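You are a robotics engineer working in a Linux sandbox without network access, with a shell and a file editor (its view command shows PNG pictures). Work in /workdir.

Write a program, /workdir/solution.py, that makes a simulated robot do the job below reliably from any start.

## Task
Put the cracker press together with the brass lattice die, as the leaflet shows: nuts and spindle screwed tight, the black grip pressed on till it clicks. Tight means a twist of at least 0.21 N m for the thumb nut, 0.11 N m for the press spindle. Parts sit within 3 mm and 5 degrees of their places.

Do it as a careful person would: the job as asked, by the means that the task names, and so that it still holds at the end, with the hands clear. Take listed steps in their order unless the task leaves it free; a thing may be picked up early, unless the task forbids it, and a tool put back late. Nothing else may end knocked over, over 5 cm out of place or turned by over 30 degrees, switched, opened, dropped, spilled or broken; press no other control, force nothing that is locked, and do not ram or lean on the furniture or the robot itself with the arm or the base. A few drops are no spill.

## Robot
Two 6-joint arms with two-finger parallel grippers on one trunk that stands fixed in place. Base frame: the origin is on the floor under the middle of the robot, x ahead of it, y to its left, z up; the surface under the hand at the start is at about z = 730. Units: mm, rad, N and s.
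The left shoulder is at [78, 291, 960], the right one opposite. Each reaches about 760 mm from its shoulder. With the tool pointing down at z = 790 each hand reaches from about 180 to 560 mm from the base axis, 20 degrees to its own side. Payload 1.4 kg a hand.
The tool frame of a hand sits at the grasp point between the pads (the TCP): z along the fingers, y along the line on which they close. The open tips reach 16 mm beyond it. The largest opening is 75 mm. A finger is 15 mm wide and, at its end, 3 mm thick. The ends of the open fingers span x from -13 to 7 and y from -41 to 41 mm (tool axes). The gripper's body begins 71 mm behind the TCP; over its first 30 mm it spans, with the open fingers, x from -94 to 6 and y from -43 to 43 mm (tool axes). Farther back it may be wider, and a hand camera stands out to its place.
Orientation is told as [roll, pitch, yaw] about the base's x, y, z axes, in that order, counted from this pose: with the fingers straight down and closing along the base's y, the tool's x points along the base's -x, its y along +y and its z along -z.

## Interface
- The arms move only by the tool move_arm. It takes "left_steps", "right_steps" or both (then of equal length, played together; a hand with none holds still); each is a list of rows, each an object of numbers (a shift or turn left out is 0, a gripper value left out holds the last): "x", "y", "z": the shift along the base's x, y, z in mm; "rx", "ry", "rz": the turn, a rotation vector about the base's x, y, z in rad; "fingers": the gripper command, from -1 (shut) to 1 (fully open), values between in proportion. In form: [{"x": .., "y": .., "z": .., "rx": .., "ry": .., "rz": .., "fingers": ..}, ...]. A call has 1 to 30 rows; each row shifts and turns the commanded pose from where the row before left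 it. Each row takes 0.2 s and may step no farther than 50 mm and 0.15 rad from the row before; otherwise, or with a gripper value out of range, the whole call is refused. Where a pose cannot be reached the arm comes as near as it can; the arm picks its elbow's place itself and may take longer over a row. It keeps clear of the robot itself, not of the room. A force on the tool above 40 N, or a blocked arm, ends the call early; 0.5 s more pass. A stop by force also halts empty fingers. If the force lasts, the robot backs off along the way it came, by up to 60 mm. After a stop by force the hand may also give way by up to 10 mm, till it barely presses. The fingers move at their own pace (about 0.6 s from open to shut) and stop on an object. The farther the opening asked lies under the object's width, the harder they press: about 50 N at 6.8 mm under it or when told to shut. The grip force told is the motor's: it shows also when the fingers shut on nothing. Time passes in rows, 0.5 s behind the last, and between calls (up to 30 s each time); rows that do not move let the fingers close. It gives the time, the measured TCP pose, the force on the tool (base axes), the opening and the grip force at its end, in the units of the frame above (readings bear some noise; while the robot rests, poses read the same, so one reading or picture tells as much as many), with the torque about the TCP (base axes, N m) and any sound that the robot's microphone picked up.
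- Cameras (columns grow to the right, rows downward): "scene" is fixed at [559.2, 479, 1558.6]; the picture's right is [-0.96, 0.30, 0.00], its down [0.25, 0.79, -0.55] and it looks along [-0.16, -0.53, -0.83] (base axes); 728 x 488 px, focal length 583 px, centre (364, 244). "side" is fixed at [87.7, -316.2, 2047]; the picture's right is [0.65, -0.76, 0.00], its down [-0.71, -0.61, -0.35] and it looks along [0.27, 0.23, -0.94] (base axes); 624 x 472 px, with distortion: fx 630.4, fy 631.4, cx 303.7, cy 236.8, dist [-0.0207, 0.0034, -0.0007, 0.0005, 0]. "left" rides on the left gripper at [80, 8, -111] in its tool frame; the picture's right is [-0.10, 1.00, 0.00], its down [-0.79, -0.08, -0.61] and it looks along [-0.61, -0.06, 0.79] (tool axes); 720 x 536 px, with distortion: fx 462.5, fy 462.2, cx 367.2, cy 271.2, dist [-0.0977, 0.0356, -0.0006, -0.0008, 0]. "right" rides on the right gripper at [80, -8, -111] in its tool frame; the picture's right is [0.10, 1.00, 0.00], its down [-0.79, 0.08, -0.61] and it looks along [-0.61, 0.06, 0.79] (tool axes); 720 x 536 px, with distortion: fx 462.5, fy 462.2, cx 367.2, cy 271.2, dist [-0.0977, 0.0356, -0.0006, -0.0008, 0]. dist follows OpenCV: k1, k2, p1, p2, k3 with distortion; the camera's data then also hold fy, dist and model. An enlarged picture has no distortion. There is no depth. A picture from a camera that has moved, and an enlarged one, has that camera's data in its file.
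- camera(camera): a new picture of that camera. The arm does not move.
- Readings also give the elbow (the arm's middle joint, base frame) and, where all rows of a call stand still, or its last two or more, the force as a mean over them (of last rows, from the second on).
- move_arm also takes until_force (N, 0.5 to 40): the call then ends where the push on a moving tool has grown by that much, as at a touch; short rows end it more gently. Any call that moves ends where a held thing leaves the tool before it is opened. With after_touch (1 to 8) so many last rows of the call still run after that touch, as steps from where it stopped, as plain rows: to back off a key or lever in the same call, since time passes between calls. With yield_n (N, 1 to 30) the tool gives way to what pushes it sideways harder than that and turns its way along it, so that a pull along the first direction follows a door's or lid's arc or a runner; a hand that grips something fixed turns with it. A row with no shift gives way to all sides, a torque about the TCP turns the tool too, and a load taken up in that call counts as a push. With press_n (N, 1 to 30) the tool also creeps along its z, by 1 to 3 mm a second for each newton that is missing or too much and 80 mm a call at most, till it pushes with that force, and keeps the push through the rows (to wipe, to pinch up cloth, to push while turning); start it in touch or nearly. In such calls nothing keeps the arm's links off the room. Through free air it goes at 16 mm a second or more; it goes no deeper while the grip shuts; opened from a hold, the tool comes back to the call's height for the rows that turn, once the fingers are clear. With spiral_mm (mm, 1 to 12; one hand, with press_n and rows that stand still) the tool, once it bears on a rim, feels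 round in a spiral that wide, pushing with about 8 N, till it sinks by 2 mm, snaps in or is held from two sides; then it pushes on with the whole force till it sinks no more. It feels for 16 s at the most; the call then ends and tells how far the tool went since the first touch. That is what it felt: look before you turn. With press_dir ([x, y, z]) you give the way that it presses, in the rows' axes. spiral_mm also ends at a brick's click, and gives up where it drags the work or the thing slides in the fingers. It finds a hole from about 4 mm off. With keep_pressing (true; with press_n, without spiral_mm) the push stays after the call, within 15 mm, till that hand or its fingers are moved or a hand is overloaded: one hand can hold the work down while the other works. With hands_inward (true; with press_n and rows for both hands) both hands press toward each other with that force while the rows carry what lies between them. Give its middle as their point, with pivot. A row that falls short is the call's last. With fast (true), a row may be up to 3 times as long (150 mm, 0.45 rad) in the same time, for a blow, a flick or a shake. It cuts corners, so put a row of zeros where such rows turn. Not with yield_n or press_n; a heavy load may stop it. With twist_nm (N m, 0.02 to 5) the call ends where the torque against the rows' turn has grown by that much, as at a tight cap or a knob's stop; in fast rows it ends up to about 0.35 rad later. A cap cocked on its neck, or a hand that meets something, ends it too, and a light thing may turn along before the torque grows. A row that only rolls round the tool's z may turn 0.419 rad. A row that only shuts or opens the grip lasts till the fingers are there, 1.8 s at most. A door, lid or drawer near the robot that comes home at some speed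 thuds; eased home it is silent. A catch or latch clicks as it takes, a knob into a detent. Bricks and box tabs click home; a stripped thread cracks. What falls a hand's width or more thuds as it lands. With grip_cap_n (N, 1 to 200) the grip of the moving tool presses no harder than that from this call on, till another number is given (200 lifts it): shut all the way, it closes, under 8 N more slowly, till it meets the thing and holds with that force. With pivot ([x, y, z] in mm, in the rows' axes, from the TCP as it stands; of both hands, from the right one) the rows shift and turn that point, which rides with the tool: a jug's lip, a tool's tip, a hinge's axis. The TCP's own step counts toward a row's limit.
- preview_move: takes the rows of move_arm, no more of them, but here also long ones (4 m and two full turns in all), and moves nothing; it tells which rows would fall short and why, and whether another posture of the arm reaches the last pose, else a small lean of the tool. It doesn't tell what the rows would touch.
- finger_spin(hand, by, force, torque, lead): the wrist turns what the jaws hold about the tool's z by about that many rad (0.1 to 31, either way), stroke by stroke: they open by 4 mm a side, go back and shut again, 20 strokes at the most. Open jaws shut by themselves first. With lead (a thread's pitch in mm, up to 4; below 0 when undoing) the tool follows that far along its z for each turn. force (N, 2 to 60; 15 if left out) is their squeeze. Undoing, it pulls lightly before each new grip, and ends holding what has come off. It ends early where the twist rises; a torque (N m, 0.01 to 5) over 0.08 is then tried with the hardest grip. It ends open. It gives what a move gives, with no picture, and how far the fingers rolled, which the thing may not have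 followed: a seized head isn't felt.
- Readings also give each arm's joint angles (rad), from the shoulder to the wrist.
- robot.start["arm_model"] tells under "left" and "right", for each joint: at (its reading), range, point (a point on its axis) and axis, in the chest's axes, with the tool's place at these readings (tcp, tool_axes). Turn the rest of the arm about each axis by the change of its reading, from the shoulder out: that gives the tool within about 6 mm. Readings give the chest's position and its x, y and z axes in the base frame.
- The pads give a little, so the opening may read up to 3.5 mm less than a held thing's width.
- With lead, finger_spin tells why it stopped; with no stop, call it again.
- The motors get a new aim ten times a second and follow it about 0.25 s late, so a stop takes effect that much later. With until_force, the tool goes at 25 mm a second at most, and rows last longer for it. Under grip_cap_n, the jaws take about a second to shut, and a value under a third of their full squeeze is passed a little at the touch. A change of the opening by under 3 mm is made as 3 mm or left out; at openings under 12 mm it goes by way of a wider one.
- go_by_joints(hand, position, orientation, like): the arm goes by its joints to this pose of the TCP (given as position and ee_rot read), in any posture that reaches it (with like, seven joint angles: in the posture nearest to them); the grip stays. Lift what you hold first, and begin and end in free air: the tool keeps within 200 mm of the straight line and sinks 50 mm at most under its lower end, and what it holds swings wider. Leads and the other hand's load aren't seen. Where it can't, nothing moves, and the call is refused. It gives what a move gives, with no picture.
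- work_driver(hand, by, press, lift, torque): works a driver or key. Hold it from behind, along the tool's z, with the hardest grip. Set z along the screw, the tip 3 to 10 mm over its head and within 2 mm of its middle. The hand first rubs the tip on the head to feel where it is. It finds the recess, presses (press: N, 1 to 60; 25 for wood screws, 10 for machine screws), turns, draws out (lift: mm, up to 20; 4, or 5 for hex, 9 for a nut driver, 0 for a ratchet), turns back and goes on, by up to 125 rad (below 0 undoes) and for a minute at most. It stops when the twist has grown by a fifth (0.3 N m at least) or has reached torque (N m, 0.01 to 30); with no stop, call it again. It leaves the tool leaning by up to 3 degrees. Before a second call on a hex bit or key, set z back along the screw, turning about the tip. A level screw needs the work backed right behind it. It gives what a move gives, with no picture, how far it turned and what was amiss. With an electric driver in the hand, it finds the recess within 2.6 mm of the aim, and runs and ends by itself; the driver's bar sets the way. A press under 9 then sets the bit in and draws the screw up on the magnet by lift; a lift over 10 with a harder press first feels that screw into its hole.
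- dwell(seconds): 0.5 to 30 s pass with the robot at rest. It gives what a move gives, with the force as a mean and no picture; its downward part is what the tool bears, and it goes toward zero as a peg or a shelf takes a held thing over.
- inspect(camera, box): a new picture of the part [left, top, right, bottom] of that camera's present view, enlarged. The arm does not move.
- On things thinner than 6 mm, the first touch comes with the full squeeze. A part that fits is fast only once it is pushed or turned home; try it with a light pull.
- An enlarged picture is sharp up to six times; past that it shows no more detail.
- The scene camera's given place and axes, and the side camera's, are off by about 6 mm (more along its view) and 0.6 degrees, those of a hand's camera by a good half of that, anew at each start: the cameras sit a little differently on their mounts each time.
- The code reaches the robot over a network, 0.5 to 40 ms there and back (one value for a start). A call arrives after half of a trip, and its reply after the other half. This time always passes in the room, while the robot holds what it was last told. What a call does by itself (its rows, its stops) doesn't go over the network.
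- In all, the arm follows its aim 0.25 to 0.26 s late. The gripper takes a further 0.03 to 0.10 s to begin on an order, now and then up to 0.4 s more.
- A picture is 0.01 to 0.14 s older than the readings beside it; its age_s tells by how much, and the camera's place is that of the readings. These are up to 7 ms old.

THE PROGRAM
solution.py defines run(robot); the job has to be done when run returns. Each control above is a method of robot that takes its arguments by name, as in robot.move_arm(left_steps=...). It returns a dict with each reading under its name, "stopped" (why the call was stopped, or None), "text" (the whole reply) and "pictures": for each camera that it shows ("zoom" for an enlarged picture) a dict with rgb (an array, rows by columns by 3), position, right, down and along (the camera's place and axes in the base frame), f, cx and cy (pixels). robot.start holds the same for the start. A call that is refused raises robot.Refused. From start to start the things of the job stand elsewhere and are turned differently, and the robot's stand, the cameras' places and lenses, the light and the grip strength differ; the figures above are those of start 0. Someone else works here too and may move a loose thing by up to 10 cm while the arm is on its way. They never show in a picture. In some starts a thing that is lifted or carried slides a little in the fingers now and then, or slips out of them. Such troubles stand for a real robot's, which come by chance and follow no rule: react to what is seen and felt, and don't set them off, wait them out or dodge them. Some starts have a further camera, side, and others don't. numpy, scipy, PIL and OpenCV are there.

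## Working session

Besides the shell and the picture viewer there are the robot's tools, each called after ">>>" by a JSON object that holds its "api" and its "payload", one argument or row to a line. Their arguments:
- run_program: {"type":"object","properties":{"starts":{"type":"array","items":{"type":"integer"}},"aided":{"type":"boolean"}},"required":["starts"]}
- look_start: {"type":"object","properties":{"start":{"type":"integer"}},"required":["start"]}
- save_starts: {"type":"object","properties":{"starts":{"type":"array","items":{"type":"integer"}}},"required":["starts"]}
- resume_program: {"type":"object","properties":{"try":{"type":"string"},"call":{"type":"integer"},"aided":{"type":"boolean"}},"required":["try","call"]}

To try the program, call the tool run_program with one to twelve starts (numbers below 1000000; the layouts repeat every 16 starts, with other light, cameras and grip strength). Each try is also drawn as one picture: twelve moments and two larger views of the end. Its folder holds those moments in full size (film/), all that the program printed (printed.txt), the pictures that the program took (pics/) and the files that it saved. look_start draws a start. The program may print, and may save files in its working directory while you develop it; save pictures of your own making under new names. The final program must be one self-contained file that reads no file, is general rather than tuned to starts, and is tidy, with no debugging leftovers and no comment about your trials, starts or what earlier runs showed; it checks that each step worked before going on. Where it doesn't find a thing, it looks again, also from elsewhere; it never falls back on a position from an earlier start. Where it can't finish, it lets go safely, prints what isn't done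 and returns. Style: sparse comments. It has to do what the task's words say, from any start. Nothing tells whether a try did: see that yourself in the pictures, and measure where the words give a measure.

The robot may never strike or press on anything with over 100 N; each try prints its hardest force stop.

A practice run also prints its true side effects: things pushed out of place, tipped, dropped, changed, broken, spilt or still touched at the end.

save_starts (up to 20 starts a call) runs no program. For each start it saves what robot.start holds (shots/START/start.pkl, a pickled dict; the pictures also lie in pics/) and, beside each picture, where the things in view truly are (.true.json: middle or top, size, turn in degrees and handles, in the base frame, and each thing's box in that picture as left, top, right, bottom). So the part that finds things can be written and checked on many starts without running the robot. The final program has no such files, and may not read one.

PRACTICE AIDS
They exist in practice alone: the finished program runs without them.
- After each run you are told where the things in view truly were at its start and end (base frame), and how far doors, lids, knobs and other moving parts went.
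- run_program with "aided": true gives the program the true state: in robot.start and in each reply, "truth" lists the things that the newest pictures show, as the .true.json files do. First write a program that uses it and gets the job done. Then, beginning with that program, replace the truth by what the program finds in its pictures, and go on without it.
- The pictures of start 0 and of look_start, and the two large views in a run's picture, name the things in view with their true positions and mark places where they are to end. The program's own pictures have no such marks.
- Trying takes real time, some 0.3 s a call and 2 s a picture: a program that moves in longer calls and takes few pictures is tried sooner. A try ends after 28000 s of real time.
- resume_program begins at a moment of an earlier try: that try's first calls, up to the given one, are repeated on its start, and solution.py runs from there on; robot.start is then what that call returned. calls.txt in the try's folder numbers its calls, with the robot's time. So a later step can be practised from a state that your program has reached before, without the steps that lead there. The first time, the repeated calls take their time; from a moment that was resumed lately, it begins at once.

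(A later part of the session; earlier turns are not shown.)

```bash
cd /workdir; cat src/g_job.py
```

```text
# ---------------------------------------------------------------- the job

# Grip forces (N). On a screw the pads slip at 0.01 to 0.015 N m a newton, which sets the twist.
LIGHT, FIRM = 12, 34


class Wrench:
    """One hand turning a screw on the stand, stroke by stroke."""

    def __init__(self, job, kind, y):
        self.job, self.kind, self.seat, self.thing = job, kind, job.seat(kind, y), job.mounted(kind, y)
        self.arm, self.start, self.span = self.sweep()
        P("sweep", self.arm.side, self.span, np.degrees(acos(-self.start[2, 2])))  # DEV
        job.expect_stand(self.arm)
        job.approach(self.arm, self.at(0, 25), kind.width + 14)
        self.gauge()

    @property
    def height(self):
        return self.thing.T[2, 3] - self.seat[2, 3]

    def sink(self, by):
        self.thing.T = shift(z=max(self.height - by, 0)) @ self.seat

    def at(self, angle, lift=0.0):
        return self.seat @ shift(z=self.height + lift) @ spin(-angle) @ inv(self.seat) @ self.start

    def sweep(self):
        """The longest clear stroke about the axis: the arm, its first tool pose and the angle."""
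        def clear(arm, tool, skip):
            return self.job.room(arm, tool, self.kind.width + 14, skip=[self.thing, *skip], enough=10, alone=True) >= 10

        kind, best, step = self.kind, (0, None), 0.07
        for arm, tilt in itertools.product(self.job.arms, kind.turn_tilts):
            run = []
            for heading in np.arange(2.2, -2.2, -step):
                tool = pose(aim(heading, tilt), apply(self.seat, kind.turn_at * UP)) @ shift(z=-kind.turn_depth)
                qs = [arm.joints_for(shift(z=z) @ tool) for z in (0, 10, 35)]
                fine = (min(map(slack, qs)) > 0.06 and qs[1][2] > 0.65
                        and clear(arm, tool, [self.job.mounted(YOKE)]) and clear(arm, shift(z=7) @ tool, []))
                run = run + [tool] if fine else []
                merit = min(len(run) - 4, 27) - 20 * abs(tilt - kind.turn_tilts[0])
                if merit > best[0]:
                    best = merit, (arm, run[0], step * (len(run) - 1))
        if best[1] is None:
            raise NoWay(f"no room to turn the {self.kind.name}")
        return best[1]

    def gauge(self):
        """See how far the screw stands above its seat."""
        view = self.arm.look()
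        self.job.anchor(self.arm, view)
        doubt = spread(0.5, 0.5, 1.5, 0.003, 0.003, 0.003)
        T, score, _ = locate(view, self.kind.shape, self.thing.T, doubt, [(YOKED, self.job.stand)])
        self.job.snap("gauge", view, [(YOKED, self.job.stand), (self.kind.shape, T)])  # DEV
        P("  gauge", self.kind.name, round(score, 2), dd(T, self.seat)[:3], "count", round(self.height, 2), self.job.robot.screws(0))  # DEV
        seen = T[2, 3] - self.seat[2, 3] if score > 0.3 else self.height
        self.sink(0.5 * (self.height - seen))
        return seen

    def check(self, angle, within):
        if norm(diff(self.arm.tool, self.at(angle))[:3]) > within:
            P("OFF", angle, dd(self.arm.tool, self.at(angle)), dd(self.arm.read, self.arm.cmd), self.arm.trim, self.arm.q, self.arm.reading("wrist_force"))  # DEV
            raise Trouble(f"the hand is pushed off the {self.kind.name}")

    def grip(self, squeeze):
        self.arm.reach(self.at(0), pace=6, rows=3)
        self.arm.settle(self.at(0), 1.5, tries=3)
        self.check(0, 6)
        P("    grip", dd(self.arm.tool, self.at(0))[:3])  # DEV
        self.arm.fingers(0, grip_cap_n=squeeze)
        if abs(self.arm.gap + 1 - self.kind.width) > 5:
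            raise Trouble(f"the fingers missed the {self.kind.name}")

    def turn(self, angles):
        """Gives the angle reached, which is short of the last where the robot takes a slip for a loss."""
        try:
            self.arm.trace([self.at(angle) for angle in angles])
            return angles[-1]
        except Stopped:
            return max(diff(self.at(0), self.arm.tool)[5], 0)

    def swing_back(self, angle):
        self.arm.fingers(self.kind.width + 14)
        self.check(angle, 12)
        self.arm.trace([self.at(angle, 3), self.at(angle, 6)] + [self.at((1 - t) * angle, 6) for t in eased(angle / 0.14)])

    def leave(self):
        self.arm.fingers(self.kind.width + 14)
        self.arm.reach(shift(z=25) @ self.arm.tool_at(self.arm.goal))

    def wind(self, depth):
        """Turn with a light grip by as much as takes the screw so far down. Gives how high it is then seen."""
        strokes = int(2 * pi * depth / self.kind.pitch / self.span) + 1
        angle = 2 * pi * depth / self.kind.pitch / strokes
        for _ in range(strokes):
            self.grip(LIGHT)
            turned = self.turn(angle * eased(angle / 0.14))
            P("    stroke", round(turned, 2), self.arm.gap, self.arm.reading("gripper_force"), self.arm.reading("torque")[2], dd(self.arm.tool, self.at(turned))[:3])  # DEV
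            self.swing_back(turned)
            self.sink(turned / (2 * pi) * self.kind.pitch)
        return self.gauge()

    def run_down(self):
        """Stop at the seat without a twist, so that the yoke stays level."""
        for _ in range(4 + int(1.5 * self.height / self.kind.pitch)):
            if self.height < 0.25:
                return
            self.wind(min(self.height, self.kind.pitch))
        raise Trouble(f"the {self.kind.name} does not run down")

    def snug(self):
        """Go on until the screw is seen to stay down while the fingers slide round it for a whole turn."""
        seen = self.wind(self.height + 0.6)
        for _ in range(6):
            before, seen = seen, self.wind(self.kind.pitch)
            if before - seen < 0.45 * self.kind.pitch and seen < 2:
                return
        raise Trouble(f"the {self.kind.name} does not come to its seat")

    def drag(self):
        """How far the stand has turned along with the screw."""
        stand, view = self.job.stand, self.arm.look()
        mode = 0.07 * np.r_[np.cross(UP, (stand - self.seat)[:3, 3]), UP]
        doubt = self.arm.doubt(self.arm.seeming(view, stand)) + np.outer(mode, mode) + spread(1.5, 1.5, 0, 0, 0, 0)
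        T, score, _ = locate(view, YOKED, stand, doubt, self.job.on_stand())
        self.note = round(score, 2), dd(T, stand)[[0, 1, 5]]  # DEV
        return -diff(T, stand)[5] * (score > 0.35)

    def tighten(self):
        """Turn on with a firm grip until the pads slip, or until the twist is such that it takes the stand along."""
        angles = np.arange(0.16, self.span, 0.16)
        self.arm.reach(self.at(0), pace=6, rows=3)  # DEV
        self.arm.settle(self.at(0), 1.5, tries=3)  # DEV
        base = [(self.arm.trace([self.at(a - 0.08), self.at(a)]), self.arm.reading("torque")[2])[1] for a in angles]  # DEV
        self.swing_back(angles[-1])  # DEV
        for _ in range(int(2 / angles[-1]) + 1):
            self.grip(FIRM)
            for angle in angles:
                self.check(self.turn([angle - 0.08, angle]), 12)
                drag = self.drag()
                P("    piece", round(angle, 2), self.arm.gap, self.arm.reading("gripper_force"), round(self.arm.reading("torque")[2] - base[list(angles).index(angle)], 2), round(base[list(angles).index(angle)], 2), *self.note, self.job.robot.truth.get("press stand", {}).get("yaw"), self.job.robot.screws(0)[1:])  # DEV
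                if drag > rad(5):
                    return
            self.swing_back(angles[-1])
        if any("crack" in sound for sound in self.job.heard):
            raise Trouble(f"the {self.kind.name} has stripped its thread")


class Job(Handler):
    """Builds the press step by step."""

    def seat(self, kind, y=0.0):
        return self.stand @ shift(0, y, kind.seat) @ spin(pi / 2 * (kind is YOKE))

    def prepare(self):
        self.stand = self.find_stand()
        self.centre = self.stand[:3, 3].copy()
        self.fixed = [Thing(FRAME, self.stand), Thing(LEAFLET, shift(*self.centre))]
        for arm in self.arms:
            score = arm.find_fingers(self.robot.start["pictures"][arm.side])
            P("fingers", round(score, 2))  # DEV
        self.survey([view for arm in self.arms for view in self.calibrate(arm)])

    def fetch(self, kind, seat):
        """Pick a part up so that it can go on its seat: the arm, and its tool pose there."""
        for _ in range(4):
            thing, (cost, arm, first, last) = min(((t, self.plan(t, seat)) for t in self.find(kind)), key=lambda p: p[1][0])
            if not thing.examined:
                self.examine(arm or self.nearest(thing), thing)
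                cost, arm, first, last = self.plan(thing, seat)
            P("plan", kind.name, arm and arm.side, round(cost, 1), arm and np.degrees([acos(-first[2, 2]), acos(-last[2, 2])]))  # DEV
            if arm:
                self.take(arm, thing, first)
                return arm, last
            if not self.shunt(thing, seat):
                break
        raise Trouble(f"no way to bring the {kind.name} to the stand")

    def nearest(self, thing):
        return min(self.arms, key=lambda arm: norm(thing.middle - arm.chain.base))

    def make_way(self):
        """Lay the spindle anew if it would be hard to take once the yoke is on."""
        coming = [Thing(YOKE, self.seat(YOKE))] + [Thing(NUT, self.seat(NUT, y)) for y in (ROD, -ROD)]
        thing, = self.find(SPINDLE)
        if self.foresee(thing, self.seat(SPINDLE), coming) > 12:
            self.examine(self.nearest(thing), thing)
            self.shunt(thing, self.seat(SPINDLE), coming)

    def place(self, kind, y=0.0):
        seat = self.seat(kind, y)
        if kind in self.missing and self.seated(kind, seat):
            return
        arm, last = self.fetch(kind, seat)
        self.insert(arm, seat, last)
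        self.release(arm)
        if not self.seated(kind, seat, arm):
            raise Trouble(f"the {kind.name} does not sit right")

    # ------------------------------------------------------------ screwing

    def mounted(self, kind, y=0.0):
        return min((t for t in self.fixed if t.kind is kind), key=lambda t: norm(t.T[:3, 3] - self.seat(kind, y)[:3, 3]))

    def screw(self, kind, y, *stages):
        wrench = Wrench(self, kind, y)
        for stage in stages:
            stage(wrench)
        wrench.leave()

    def pressing_pose(self, thing):
        """The arm and the tool pose that bear on a part's top with the least give."""
        ways = []
        for arm, tilt in itertools.product(self.arms, rad(np.arange(15, 66, 5))):
            for tool in spun(thing.kind, thing.T, shift(z=thing.kind.height) @ pose(aim(0, tilt)) @ shift(-5, 0, -16)):
                q = arm.joints_for(tool)
                give = arm.chain.jacobian(q)[2] * -38 / STIFFNESS
                if min(slack(q), slack(q + give), slack(arm.joints_for(shift(z=30) @ tool))) > 0.03:
                    ways.append((abs(give).max(), arm, tool))
        for _, arm, tool in sorted(ways, key=lambda w: w[0]):
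            if self.room(arm, tool, 0, skip=[thing], alone=True) > 10:
                return arm, tool
        raise NoWay(f"no room to press the {thing.kind.name}")

    def click(self):
        """Press on the grip with shut fingers, harder and harder, until it is heard to snap home."""
        arm, tool = self.pressing_pose(self.mounted(GRIP))
        self.expect_stand(arm)
        self.approach(arm, shift(z=20) @ tool, 0)
        self.anchor(arm, arm.look())
        arm.reach(shift(z=4) @ tool)
        arm.settle(shift(z=4) @ tool, 1.0, tries=3)
        arm.reach(tool, -3 * UP, rows=3)
        self.heard = [sound for sound in self.heard if "snap" in sound]
        try:
            for force in (8, 13, 18, 22, 26, 30, 30):
                arm.reach(tool, -1.2 * force * UP, rows=6, press_n=force, press_dir=[0, 0, -1])
                P("  press", force, arm.reading("wrist_force"), dd(arm.tool, tool), self.heard)  # DEV
                if self.heard or norm(diff(arm.tool, tool)[:2]) > 12:
                    break
            arm.reach(tool, rows=6)
        except Trouble:
            if not self.heard:
                raise
        finally:
            arm.reach(shift(z=30) @ tool, pace=8)
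            arm.resync()
        if not self.heard:
            raise Trouble("the grip did not click")

    # ------------------------------------------------------------ the whole

    def free_hands(self):
        for arm in self.arms:
            if not self.holds(arm):
                arm.load = None
                if arm.reading("gripper_force") > 2:
                    arm.fingers(arm.gap + 12)
            arm.withdraw()
        for arm in self.arms:
            if arm.load:
                self.park(self.other(arm))
                self.put_back(arm)
        for arm in self.arms:
            self.park(arm)

    def recover(self):
        self.stale = True
        self.free_hands()
        if self.stand is not None:
            self.check_stand()

    def steps(self):
        yield "find the parts", self.prepare
        for kind in (DIE, RING, BARREL, PISTON, COLLAR):
            yield f"set in the {kind.name}", partial(self.place, kind)
        yield "lay the spindle ready", self.make_way
        yield "put the yoke on", partial(self.place, YOKE)
        for y in (ROD, -ROD):
            yield "start a thumb nut", partial(self.place, NUT, y)
            yield "run a thumb nut down", partial(self.screw, NUT, y, Wrench.run_down)
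        yield "snug a thumb nut", partial(self.screw, NUT, -ROD, Wrench.snug)
        for y in (ROD, -ROD):
            yield "tighten a thumb nut", partial(self.screw, NUT, y, Wrench.snug, Wrench.tighten)
        yield "start the spindle", partial(self.place, SPINDLE)
        yield "screw the spindle tight", partial(self.screw, SPINDLE, 0, Wrench.snug, Wrench.tighten)
        yield "put the grip on", partial(self.place, GRIP)
        yield "press the grip home", self.click

    def attempt(self, step):
        for tries in range(6):
            try:
                if tries:
                    self.recover()
                return step()
            except (Trouble, ValueError, LookupError, ArithmeticError, cv2.error) as trouble:
                P(__import__("traceback").format_exc()) if not isinstance(trouble, Trouble) else 0  # DEV
                P("TROUBLE", trouble, self.robot.n, self.now["time_s"])  # DEV
                last = trouble
        raise Trouble(last)

    def work(self, skip=0):
        steps = list(self.steps())
        for i, (name, step) in enumerate(steps):
            if i < skip:  # DEV
                continue  # DEV
            self.mark(i, name)  # DEV
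            try:
                self.attempt(step)
            except Trouble as trouble:
                print(f"Stopped, as {trouble}. Not done:", "; ".join(dict.fromkeys(name for name, _ in steps[i:])))
                break
        for _ in range(3):
            with suppress(Trouble):
                return self.free_hands()

    def mark(self, i, name):  # DEV
        import dbg  # DEV
        P("=====", i, name)  # DEV
        dbg.checkpoint(self, f"{i:02d}")  # DEV


def run(robot):
    cv2.setNumThreads(1)
    Job(robot).work()
```

```bash
cd /workdir; cat src/e_find.py
```

```text
# ---------------------------------------------------------------- finding things

NEAR = [(-130, 90), (-100, 260), (60, 250), (100, 90)]
FAR = [(-130, 0), (-100, 380), (80, 380), (110, 0)]


def seek_stand(view, doubt):
    """Where the stand seems to be, going by its red body and then by its edges: pose and score."""
    red = cv2.GaussianBlur(view.red().astype(np.float32), (0, 0), 2)
    red[[0, -1]] = red[:, [0, -1]] = 0
    body = np.vstack([s.skin(30) for s in STAND[:4]]) * (0.92, 0.95, 1)
    places = np.array([(x, y, BOARD) for x in range(300, 720, 12) for y in range(-330, 340, 12)])
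    guesses = []
    for yaw in np.arange(-pi / 2, pi / 2, pi / 12):
        share = sample(red, view.pixel(places[:, None] + apply(spin(yaw), body))).mean(1)
        guesses.append((share.max(), shift(*places[share.argmax()]) @ spin(yaw)))
    guesses.sort(key=lambda g: -g[0])
    found = [locate(view, STAND, T, doubt + spread(8, 8, 0, 0, 0, 0.08))[:2] for _, T in guesses[:3]]
    return max(found, key=lambda f: f[1])


def stood(view, T):
    """The upright pose on the board that a pose seen with some error stands for."""
    x, y, _ = view.on_level(view.pixel(apply(T, 60 * UP)), BOARD + 60)[0]
    return shift(x, y, BOARD) @ spin(wrap(atan2(T[1, 0], T[0, 0]), pi))


def square(half, step=2.5):
    g = np.arange(-half, half, step)
    return np.stack(np.meshgrid(g, g, [0], indexing="ij"), -1).reshape(-1, 3)


def rest(kind, tilt, yaw=0.0, level=0.0):
    """A part's pose with its middle over the origin and its lowest point at the level."""
    T = spin(yaw) @ tip(tilt) @ shift(*-kind.middle)
    return shift(z=level - apply(T, kind.cloud)[:, 2].min()) @ T


@lru_cache(maxsize=None)
def rests(kind, odd=False):
    """How a part usually lies, or else how it may when it has fallen over or off the board."""
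    def ways(tilt, level):
        if kind is YOKE:
            return [rest(kind, 0, a, level) for a in np.arange(18) * pi / 18 if tilt == 0]
        n = 1 if tilt in (0, pi) else 16 if kind.lies else 10
        return [rest(kind, tilt, a, level) for a in np.arange(n) * 2 * pi / n]

    if not odd:
        return ways(kind.lies, 0)
    places = [(t, z) for t in (0, pi / 2, pi, *kind.leans) for z in (0, TABLE - BOARD) if (t, z) != (kind.lies, 0)]
    return [T for t, z in places + [(0.6, TABLE - BOARD)] * (kind is NUT) for T in ways(t, z)]


def refutations(thing, refuted):
    return sum(t.kind is thing.kind and norm(t.middle - thing.middle) < 25 for t in refuted)


def likeness(kind, tints):
    miss = np.minimum(tints, (9, 0.9, 0.7)) - np.array(kind.tint)
    return np.exp(-0.5 * ((miss / (0.45, 0.22, 0.24)) ** 2).sum(-1))


class Survey:
    """Finds parts by how their edges and colours agree over several views."""

    def __init__(self, views, centre, known):
        self.views, self.centre, self.known = views, centre, list(known)
        for v in views:
            v.flow = packed(np.dstack([2 * cv2.GaussianBlur(v.grain, (0, 0), 2), np.ones((v.h, v.w), np.float32)]))
            v.flow[v.covered() > 0] = v.flow[[0, -1]] = v.flow[:, [0, -1]] = 0
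            v.busy = packed(cv2.GaussianBlur(norm(v.grain, axis=2), (0, 0), 2))
            del v.grain
            for thing in known:
                self.mask(v, thing)
            r, g, b = cv2.split(np.log(cv2.GaussianBlur(v.rgb, (0, 0), 1).astype(np.float32) + 6))
            tints = np.dstack([g, r - g, g - b])
            board = (v.flow[..., 2] > 0) & (v.paint([slab(160, 290, -1, 0, x=-20)], shift(*centre)) > 0)
            v.tints = packed(tints - np.median(tints[board if board.sum() > 3000 else v.covered() == 0][::7], axis=0))

    @staticmethod
    def mask(view, thing):
        view.flow[cv2.dilate(view.paint(thing.kind.shape, thing.T), np.ones((7, 7))) > 0] = 0

    def share(self, view, thing):
        """How much of a thing the view has in sight."""
        X = apply(thing.T, thing.kind.core)
        return sample(view.flow, view.pixel(X))[:, 2].mean() * (norm(X[0] - view.eye) < 560)

    def best_views(self, thing, n):
        def merit(v):
            return self.share(v, thing) ** 2 * v.f[0] / norm(v.eye - thing.middle)
        return sorted((v for v in self.views if self.share(v, thing) > 0.5), key=merit)[:-n - 1:-1]

    def votes(self, views, kind, T, offsets):
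        """How well a part's edges agree with the views, for each shift from a pose."""
        total, mid = np.zeros((len(offsets), 2)), apply(T, kind.middle)
        for v in views:
            X, uv, normal = bare_edges(v, kind.shape + kind.marks, T, 7)
            X, uv, normal = (a[np.linspace(0, len(X) - 1, 64).astype(int)] for a in (X, uv, normal))
            J = pixel_jacobian(v, np.vstack([X, mid]), mid)
            U = (offsets @ (J[:-1] - J[-1])[..., :3].reshape(-1, 3).T).reshape(len(offsets), -1, 2)
            U += uv - v.pixel(mid) + v.pixel(mid + offsets)[:, None]
            weights = np.zeros((len(X), 3, 2), np.float32)
            weights[:, :2, 0], weights[:, 2, 1] = doubled(normal), 1
            total += sample(v.flow, U).reshape(len(offsets), -1) @ weights.reshape(-1, 2) / len(X)
        return total[:, 0] / (total[:, 1] + 0.1 * len(views) + 0.05)

    def chart(self, kind, odd, tile):
        """Where in a square a part may lie: by its edges if it can lie only one way, else by its colour."""
        T, offsets = shift(*tile) @ rests(kind)[0], square(60)
        X = apply(T, kind.middle) + offsets - 4 * odd * UP
        views = [v for v in self.views if norm(X.mean(0) - v.eye) < 540 and sample(v.flow, v.pixel(X[::37]))[:, 2].mean() > 0.08]
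        if not odd and len(rests(kind)) == 1:
            return self.votes(views, kind, T, offsets).reshape(48, 48)
        total, weight = np.zeros(len(X)), 0.5
        for v in views:
            uv = v.pixel(X)
            free = sample(v.flow, uv)[:, 2]
            total, weight = total + free * sample(v.busy, uv) * likeness(kind, sample(v.tints, uv)), weight + free
        return (total / weight).reshape(48, 48)

    def places(self, kind, odd):
        xs, ys = (-140, -20, 100), range(-300 - 120 * odd, 301, 120)
        chart = np.block([[self.chart(kind, odd, self.centre + (x, y, 0)) for y in ys] for x in xs])
        if odd or len(rests(kind)) > 1:
            chart = cv2.GaussianBlur(chart, (0, 0), kind.size / 11)
        peaks = np.argwhere((chart == cv2.dilate(chart, np.ones((13, 13)))) & (chart > 0.4 * chart.max()))
        peaks = sorted(peaks, key=lambda p: -chart[tuple(p)])[:6]
        return [self.centre + (xs[0] - 60 + 2.5 * i, ys[0] - 60 + 2.5 * j, 0) for i, j in peaks]

    def borne(self, kind, T, reach):
        """False for a pose at the table's level where the board is, or at the board's where it is not."""
        place = (apply(T, kind.middle) - self.centre)[:2]
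        beyond = np.max([BOARD_EDGES[0] - place, place - BOARD_EDGES[1]])
        return beyond > -reach - 12 if apply(T, kind.cloud)[:, 2].min() < BOARD - 6 else beyond < reach + 5

    def pin(self, kind, poses, reach):
        """The likeliest of some poses, each within reach of where it is given, as a thing with its merit."""
        views, offsets, found = self.best_views(Thing(kind, poses[0]), 5), square(reach), []
        poses = [T for T in poses if self.borne(kind, T, reach)] or poses
        if not views:
            return Thing(kind, poses[0], 0)
        for T in poses:
            votes = self.votes(views, kind, T, offsets)
            found.append((votes.max(), shift(*offsets[votes.argmax()]) @ T))
        found.sort(key=lambda f: -f[0])
        thing = max((self.polish(views, kind, T) for vote, T in found[:3] if vote >= found[0][0] - 0.2), key=lambda t: t.merit)
        if kind is SPINDLE and threaded_end(views, thing.T) > 0:
            thing = self.polish(views, kind, thing.T @ shift(z=63) @ tip(pi))
        tints = [np.median(sample(v.tints, v.pixel(apply(thing.T, kind.core))), axis=0) for v in views]
        thing.merit *= likeness(kind, np.median(tints, axis=0)) ** 0.5
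        return thing

    def polish(self, views, kind, T):
        """Climb to the best agreement by small turns about the part's middle."""
        upright, mid = abs(float(T[2, 2])), shift(*kind.middle)
        askew = 0.1 < upright < 0.99
        axes = [UP] * (upright < 0.99 or kind in (YOKE, GRIP)) + [np.cross(UP, T[:3, 2])] * askew
        offsets, vote = np.vstack([square(2.1, 1) + z * UP for z in ((-1.5, 0, 1.5) if askew else (0,))]), 0
        for step in (0.3, 0.15, 0.08, 0.04, 0.02):
            for w in [0 * UP] + [s * step * axis for axis in axes for s in (1, -1)]:
                trial = nudge(T @ mid, np.r_[0, 0, 0, w]) @ inv(mid)
                votes = self.votes(views, kind, trial, offsets)
                if votes.max() > vote:
                    vote, T = votes.max(), shift(*offsets[votes.argmax()]) @ trial
        others = [(t.kind.shape, t.T) for t in self.known if norm(t.middle - T[:3, 3]) < 220]
        outline_found = np.median([fit([v], kind.shape, T, spread(1.5, 1.5, 1, 0.02, 0.02, 0.03), (3, 2, 1.5, 1), others)[1]
                                   for v in views[:3]])
        return Thing(kind, T, np.sqrt(vote * outline_found))

    def search(self, kind, refuted, lenient):
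        """The likeliest place of a part that two views agree on; places that a close look has refuted come last."""
        best, rank = None, 0
        for odd in (False, True):
            poses = rests(kind) + rests(kind, True) * odd
            for place in self.places(kind, odd):
                thing = self.pin(kind, [shift(*place) @ T for T in poses], 6 if len(poses) == 1 else 0.45 * kind.size)
                thing.merit *= 0.85 if odd else 1
                trust = thing.merit * 0.6 ** refutations(thing, refuted)
                likely = thing.merit > kind.least or lenient and trust > 0.27
                if (likely and trust > rank and len(self.best_views(thing, 2)) == 2
                        and not any(thing.overlaps(t) for t in self.known)):
                    best, rank = thing, trust
            if rank > 1.35 * kind.least:
                break
        if best:
            self.note(best)
        return best

    def note(self, thing):
        self.known.append(thing)
        for v in self.views:
            self.mask(v, thing)


def bossed(views, T):
    """How much speaks for a thumb nut's boss being on the side where the pose has it."""
    total = 0
    for v in views:
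        at = locate(v, NUT.shape, T, spread(1.5, 1.5, 1.5, 0.05, 0.05, 0.05), (), 2)[0]
        _, uv, normal = visible_edges(v, NUT.shape[:1], at, [(NUT.shape[1:], at)], 2)
        if len(uv) > 1:
            off, clear = nearest_edges(v, uv, normal, 1)
            total += (clear * (abs(off) < 1.2) - 0.45).sum()
    return total


def threaded_end(views, T):
    """Below 0 if the spindle's lower end is the one that shows stripes across it."""
    stripes = []
    for z0 in (6.5, 44.5):
        steps = []
        for v in views:
            x, y, _ = apply(inv(T), v.eye)
            X = apply(T, [[(5.8 * cos(a), 5.8 * sin(a), z) for z in z0 + np.arange(0, 11.5, 0.5)]
                          for a in atan2(y, x) + np.linspace(-0.7, 0.7, 5)])
            shown = ~hidden(SPINDLE.shape[1:2], T, X.reshape(-1, 3), v.eye, -1.5).reshape(X.shape[:2])
            shown &= sample(v.flow, v.pixel(X))[..., 2] > 0.5
            tone = sample(v.tone, v.pixel(X)).mean(2)
            steps += list(abs(2 * tone[:, 3:-3] - tone[:, :-6] - tone[:, 6:])[shown[:, :-6] & shown[:, 6:]])
        stripes.append(np.median(steps) if len(steps) > 20 else 4.0)
    return np.log((stripes[1] + 0.5) / (stripes[0] + 0.5))


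class Finder(Cell):
    """Keeps track of the stand and the loose parts."""

    stale, refuted = False, ()

    @property
    def missing(self):
        return list((Counter(PARTS) - Counter(t.kind.plain for t in self.things)).elements())

    def find_stand(self):
        def pictures():
            fixed = [c for c in ("scene", "side") if c in self.robot.start["pictures"]]
            if self.stand is None:
                yield from (View(self.robot.start["pictures"][c]) for c in fixed)
            for arm in self.arms:
                self.park(arm)
            yield from (View(self.call("camera", camera=c)["pictures"][c]) for c in fixed)
            for arm in self.arms:
                self.travel(arm, PARK * (-1, 1, 1, 1, 1, 1))
                yield arm.look()
                self.park(arm)

        for view in pictures():
            T, score = seek_stand(view, spread(4, 4, 8, 0.01, 0.01, 0.01))
            P("stand", round(score, 2), stood(view, T)[:3, 3])  # DEV
            if score > (0.5 if self.fixed[2:] else 0.6):
                return stood(view, T)
        raise Trouble("the stand is nowhere to be seen")

    def sighted(self, arm):
        stops = [(apply(self.stand, 110 * UP), swing, 35, 300) for swing in (0, 35, -35)]
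        return any(view.anchored > 0.52 for stop in stops for view in self.tour(arm, [stop]))

    def expect_stand(self, arm):
        if not self.sighted(arm):
            raise Trouble("the stand is not where it was")

    def check_stand(self):
        """Take new bearings if a hand does not see the stand where it should."""
        if not all(map(self.sighted, self.arms)):
            was, self.stand = self.stand, self.find_stand()
            for thing in self.fixed:
                if thing.kind is not LEAFLET:
                    thing.T = self.stand @ inv(was) @ thing.T
            for arm in self.arms:
                arm.forget()
                self.calibrate(arm)

    def on_stand(self):
        return self.around(self.stand, *[t for t in self.fixed if t.kind in (FRAME, YOKE)])

    def anchor(self, arm, view, *others):
        """Correct the arm's errors by how the view shows the stand."""
        yoked = any(t.kind is YOKE for t in self.fixed)
        return arm.anchor(view, YOKED if yoked else STAND, self.stand, self.on_stand() + list(others))

    def peer(self, arm, target, swing, tilt, distance, thing=None):
        """Look at a point, from a side that is swung so far from the arm's own."""
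        x, y, _ = target - arm.chain.base
        self.face(arm, target, atan2(y, x) + rad(swing), rad(tilt), distance, thing)
        view = arm.look()
        view.anchored = self.anchor(arm, view)
        view.__dict__.pop("grain", None)
        return view

    def tour(self, arm, stops):
        views = []
        self.park(self.other(arm))
        for stop in stops:
            with suppress(NoWay):
                views.append(self.peer(arm, *stop))
        return views

    def calibrate(self, arm):
        for _ in range(3):
            views = self.tour(arm, [(apply(self.stand, 90 * UP), *way) for way in
                                    ((0, 20, 330), (35, 35, 300), (-35, 35, 300), (0, 50, 270), (0, 10, 270))])
            P("calibrate", arm.side, np.round([v.anchored for v in views], 2), np.degrees(arm.x[OFFSET]), arm.x[BASE])  # DEV
            good = [v for v in views if v.anchored > (0.52 if self.fixed[2:] else 0.6)]
            if len(good) >= 3:
                return good
            arm.forget()
        raise Trouble(f"the {arm.side} hand cannot make out the stand")

    def survey(self, views=()):
        """Find all parts that are still loose, looking from more places while one is missing."""
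        views, before = list(views), [Thing(t.kind.plain, t.T, t.merit) for t in self.loose if t.merit]
        for swing, spots in ((0, NEAR), (35, NEAR + FAR), (-35, NEAR + FAR)):
            for arm in self.arms:
                views += self.tour(arm, [(self.centre + (x, -arm.chain.s * y, 10), swing, 5, 310) for x, y in spots])
            survey = Survey(views, self.centre, self.fixed)
            self.loose = [t for t in before if self.still_there(survey, t)]
            for thing in self.loose:
                survey.note(thing)
            self.loose += filter(None, [survey.search(kind, self.refuted, swing < 0) for kind in self.missing])
            P("survey", [(t.kind.name[-6:], round(float(t.merit), 2), *self.where(t)) for t in self.loose])  # DEV
            self.stash("survey", (self.stand, self.fixed, self.loose, [v.lean() for v in views]))  # DEV
            if not self.missing:
                break
        self.stale = False

    @staticmethod
    def still_there(survey, thing):
        if not survey.best_views(thing, 1):
            return True
        seen = survey.pin(thing.kind, [thing.T], 5)
        thing.T = seen.T
        return seen.merit > thing.least

    def find(self, kind):
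        if self.stale:
            self.survey()
        things = [t for t in self.loose if t.kind is kind]
        if not things:
            raise Trouble(f"the {kind.name} is nowhere to be seen")
        return things

    def examine(self, arm, thing):
        """Look at a loose part from close by, mend its pose and see that its neighbours are still there."""
        kind, tricky = thing.kind, thing.kind in (NUT, SPINDLE) or float(thing.T[2, 2]) < 0.99
        poses = [thing.T] + [shift(*thing.middle[:2], BOARD) @ T for T in rests(kind) + rests(kind, True)] * tricky
        views = []
        for ways in ([(0, 5)], [(35, 15), (-35, 15), (0, -5)])[tricky:]:
            views += self.tour(arm, [(thing.middle, swing, tilt, 250 + kind.height / 2, thing) for swing, tilt in ways])
            survey = Survey(views, self.centre, [t for t in self.things if t is not thing and t.kind is not LEAFLET])
            seen = survey.pin(kind, poses, 8)
            if seen.merit > thing.least:
                break
        flipped = seen.T @ shift(z=2 * kind.pad) @ tip(pi)
        if kind is NUT and bossed(views, flipped) > bossed(views, seen.T):
            seen = survey.pin(kind, [T for T in [flipped, *poses] if T[:3, 2] @ flipped[:3, 2] > 0.8], 8)
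        gone = [t for t in self.loose if t is not thing and any(self.missed(v, t) for v in views)]
        P("examine", kind.name, round(seen.merit, 2), self.where(seen), "gone", [t.kind.name for t in gone])  # DEV
        self.stash("examine", (self.stand, self.fixed, [seen] + self.loose, [v.lean() for v in views]))  # DEV
        if seen.merit > thing.least:
            thing.T = seen.T
        elif survey.best_views(thing, 1) and refutations(thing, self.refuted) < 2:
            gone.append(thing)
        if gone:
            self.lose(*gone)
        thing.examined = True

    def lose(self, *things):
        self.refuted += things
        for thing in things:
            thing.merit = 0
        raise Trouble(f"the {things[-1].kind.name} is not where it was")

    def missed(self, view, thing):
        """Whether a thing should show plainly in a view and does not."""
        shape, others = thing.kind.shape, self.around(thing.T, thing)
        if norm(view.eye - thing.middle) > 420:
            return False
        if len(visible_edges(view, shape, thing.T, others)[0]) < 0.85 * len(bare_edges(view, shape, thing.T, 4)[0]):
            return False
        return locate(view, shape, thing.T, spread(2.5, 2.5, 1, 0.03, 0.03, 0.08), others, 2)[1] < 0.2

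    def stash(self, name, data):  # DEV
        import dbg  # DEV
        dbg.stash(f"s{self.robot.n:04d}_{name}", *data)  # DEV

    def where(self, thing):  # DEV
        return [int(x) for x in np.round(thing.middle - self.centre)] + [int(np.degrees(lean(thing.T)))]  # DEV
```

```bash
cd /workdir; cat tmp/ctx.sh; ls runs | tail -30; cat tmp/st2.py; python3 tmp/st2.py 043 | cut -c1-220 | tail -130
```

```text
# ctx.sh RUN pattern before after
grep -v "piece\|stroke\|    grip" /workdir/runs/$1/log.txt | grep -B$3 -A$4 "$2" | cut -c1-190
039_start39
039_start40
039_start44
040_start44
041_start44
042_start35
042_start37
042_start38
042_start39
042_start41
042_start42
042_start43
042_start45
042_start46
042_start47
043_start48
043_start49
043_start51
043_start53
043_start54
043_start57
043_start58
043_start59
043_start60
043_start61
043_start62
043_start63
044_start51
045_start51
046_start51
import sys,re,glob,collections,numpy as np
ins=collections.defaultdict(list)
for f in sorted(sum((glob.glob(f'/workdir/runs/{p}_start*/log.txt') for p in sys.argv[1:]),[])):
    k=None; errs=[]; side=''
    def flush():
        global errs
        if errs: ins[k].append((f.split('/')[-2][-2:],side,errs))
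        errs=[]
    for l in open(f):
        if l.startswith('plan'): flush(); side=('L' if ' left ' in l else 'R')+l.split('[')[-1].split(']')[0].split()[-1]
        m=re.match(r'  seen (\D+) ([\d.]+)',l)
        if m: k=m[1]
        if l.startswith('    err'): errs.append([float(x) for x in l.split('[')[1].split(']')[0].split()[:3]])
    flush()
for k in ins:
    print(k)
    for s,side,e in ins[k]:
        if len(e)>2 or k in('spindle',): print('  ',s,side,' | '.join(' '.join(f'{x:.1f}' for x in p) for p in e[:4]),len(e))
lattice die
   53 R30. 1.8 -0.6 6.6 | -0.1 -0.0 1.5 | 0.1 0.1 0.2 3
sealing ring
   58 R20. -3.0 -0.3 10.3 | -1.8 -0.3 3.5 | -0.1 0.3 1.5 3
   61 R20. -0.0 -2.5 17.0 | -0.8 0.7 8.5 | -1.2 0.4 0.3 3
barrel
piston
   53 L30. -2.5 -1.9 70.8 | -0.4 1.7 57.0 | 0.1 1.1 22.0 3
   57 R25. 0.5 -1.8 70.1 | -0.6 0.3 64.4 | 0.3 1.5 24.4 | 0.6 0.2 23.2 4
   59 L25. -1.5 1.6 60.9 | -0.1 1.4 24.5 | -0.9 0.5 22.1 3
collar
   53 L30. -1.1 -2.2 5.5 | 0.9 -0.8 -0.6 | 0.9 -0.9 -0.7 3
   57 L35. -0.2 -3.3 5.3 | 0.4 0.7 -0.8 | 0.4 0.2 -0.9 3
   59 L25. -1.5 -0.8 5.5 | -0.9 -0.1 -0.3 | -0.3 -0.8 -0.4 3
   60 L50. 3.8 -1.4 3.1 | 1.9 -0.0 0.9 | 2.3 -0.2 0.3 3
   61 L40. -0.6 -2.8 5.7 | -0.6 -0.1 0.5 | 0.2 -1.0 0.0 3
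   63 L30. -1.5 -1.5 4.5 | 1.6 0.3 -0.5 | 2.1 -0.6 -1.1 3
yoke
   54 R40. 1.2 0.9 31.3 | 1.4 -1.1 29.9 | 1.2 -0.4 27.6 | 9.3 -0.2 0.6 4
   58 R25. 1.2 0.1 33.1 | 2.5 -1.3 28.1 | 2.2 0.3 12.3 | 2.3 -0.1 0.3 4
   59 R40. 0.5 0.9 33.2 | 0.7 0.7 27.1 | 1.5 -0.8 12.9 | 1.9 0.4 -0.1 4
   61 R25. 2.8 -0.8 33.3 | 0.5 -1.1 25.9 | 1.0 0.4 0.9 3
   62 R30. 1.5 1.4 32.5 | 1.1 -0.8 29.6 | 0.5 -1.1 29.9 | 0.7 0.1 29.2 5
   63 L40. 3.1 8.3 22.8 | 3.0 -0.7 12.8 | 2.9 -0.3 13.1 | 2.9 0.2 0.1 4
thumb nut
   49 L30. 1.7 0.5 19.9 | 2.1 -1.0 13.6 | 2.6 -0.9 10.2 3
   49 R25. -0.9 2.5 20.2 | 1.2 0.9 12.5 | 2.0 1.4 7.0 3
   51 L35. 2.4 -0.3 19.3 | 3.3 -1.6 13.4 | 3.7 -1.7 10.5 | 3.5 -1.2 9.7 4
   51 R35. 0.8 0.6 20.2 | 2.0 1.0 14.1 | 2.7 1.2 8.5 3
   53 R35. -2.0 1.2 20.1 | 2.7 1.9 6.9 | 2.9 2.9 6.8 3
   53 R30. 2.2 1.0 17.8 | 2.1 1.4 12.6 | 2.8 1.8 6.6 3
   54 L45. 1.6 -1.0 20.1 | 2.6 -1.1 15.6 | 2.9 -1.4 12.7 | 3.2 -1.5 7.2 4
   54 R30. 0.1 1.8 20.7 | 0.9 -0.1 13.1 | 1.8 0.8 7.2 3
   57 R35. -0.3 -0.2 20.0 | 2.4 1.8 15.0 | 2.6 2.1 7.8 3
   57 R20. -0.7 -0.0 19.5 | 1.4 0.8 13.9 | 1.4 1.6 8.0 3
   58 R25. -1.4 1.1 20.1 | 1.9 0.7 7.0 | 2.1 1.3 6.7 3
   58 R20. -2.4 1.7 20.1 | 1.8 0.9 12.2 | 2.0 1.4 6.8 3
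   59 L30. -0.6 0.5 19.6 | 1.7 -0.7 14.2 | 1.6 -0.8 11.8 | 1.7 -1.2 10.6 6
   59 R30. -0.7 1.1 19.7 | 2.0 0.7 14.2 | 2.7 1.4 6.4 3
   60 R30. -0.7 1.0 19.8 | 2.3 1.1 14.2 | 2.8 1.7 6.5 3
   60 R25. 0.7 0.8 19.6 | 1.7 0.9 13.8 | 2.1 1.3 9.4 3
   61 R25. 0.1 1.0 19.8 | 2.1 0.4 12.1 | 2.3 1.0 7.6 3
   62 L35. 0.2 -1.3 19.8 | 2.0 -0.8 13.7 | 2.2 -1.1 9.6 3
   62 R60. 1.5 1.9 20.7 | 2.2 1.8 19.4 | 2.1 1.3 19.9 | -0.4 -2.2 20.6 9
   63 L40. -1.2 0.7 19.7 | 1.4 -0.6 11.6 | 2.0 -0.6 6.8 3
   63 R30. -0.0 -0.1 20.1 | 2.0 0.6 14.0 | 2.6 1.3 8.8 3
spindle
   49 R70. -0.1 0.6 13.2 | 1.5 -0.7 10.7 2
   51 R90. -0.7 0.1 14.8 | 0.9 1.3 12.1 2
   53 R85. 2.1 2.5 13.2 | 3.0 3.0 12.7 | 3.6 2.1 12.9 | 2.6 1.6 11.7 4
   54 R80. 0.3 -0.8 14.2 | 1.6 0.3 11.1 2
   57 R85. -0.5 -0.2 12.5 | -0.2 1.0 12.8 | 0.4 1.6 13.6 | 1.1 1.6 14.0 6
   57 R85. 0.1 -0.7 14.6 | 0.8 0.4 11.0 2
   58 R55. -0.1 1.4 21.6 | -0.3 -1.3 15.0 | 1.0 1.7 12.2 3
   59 R60. -4.4 1.8 17.1 | -0.7 -0.8 10.1 2
   60 R65. -0.0 1.2 21.8 | 0.1 -1.1 16.9 | -0.1 0.8 13.1 | -0.9 -0.4 10.4 4
   61 R90. 1.7 0.3 23.5 1
   61 R80. 1.8 0.3 22.0 | 1.2 0.9 11.3 | 1.8 1.1 11.1 3
   62 R45. 2.6 2.6 20.3 | 5.0 2.1 19.2 | 7.8 -2.8 19.9 | 7.9 -2.8 20.0 6
   63 L90. -0.4 0.5 21.6 1
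   63 R85. 1.2 1.0 13.5 | 1.4 1.4 11.3 2
grip
   49 R35. 0.1 -1.6 13.2 | 0.5 0.4 4.5 | 1.2 0.0 -0.5 3
   51 R40. 0.1 -0.9 12.4 | 2.3 1.7 2.2 | -1.2 5.5 1.5 3
   53 R35. -1.4 0.2 12.3 | 1.4 1.5 1.9 | 1.9 1.1 -1.6 3
   54 R50. 2.3 5.1 13.2 | 2.0 1.0 6.2 | 2.3 2.0 0.1 3
   57 R30. 0.0 3.6 11.9 | 2.1 1.8 4.5 | 2.1 1.3 -0.8 3
   58 R30. -0.8 3.0 11.4 | -5.6 -2.5 11.7 | -2.5 -2.4 11.8 | 1.8 0.8 10.5 6
   59 R40. 1.8 -2.2 12.5 | 1.7 1.4 4.4 | 2.1 1.4 -0.4 3
   61 R30. -1.1 -0.1 12.6 | 1.5 1.2 5.3 | 1.5 1.1 -0.3 3
   62 R35. 1.0 0.6 11.8 | 2.8 1.0 6.0 | 2.8 1.1 -1.1 3
   63 R35. -2.5 1.0 14.1 | 0.4 2.4 4.9 | 1.4 0.3 -0.8 3
```

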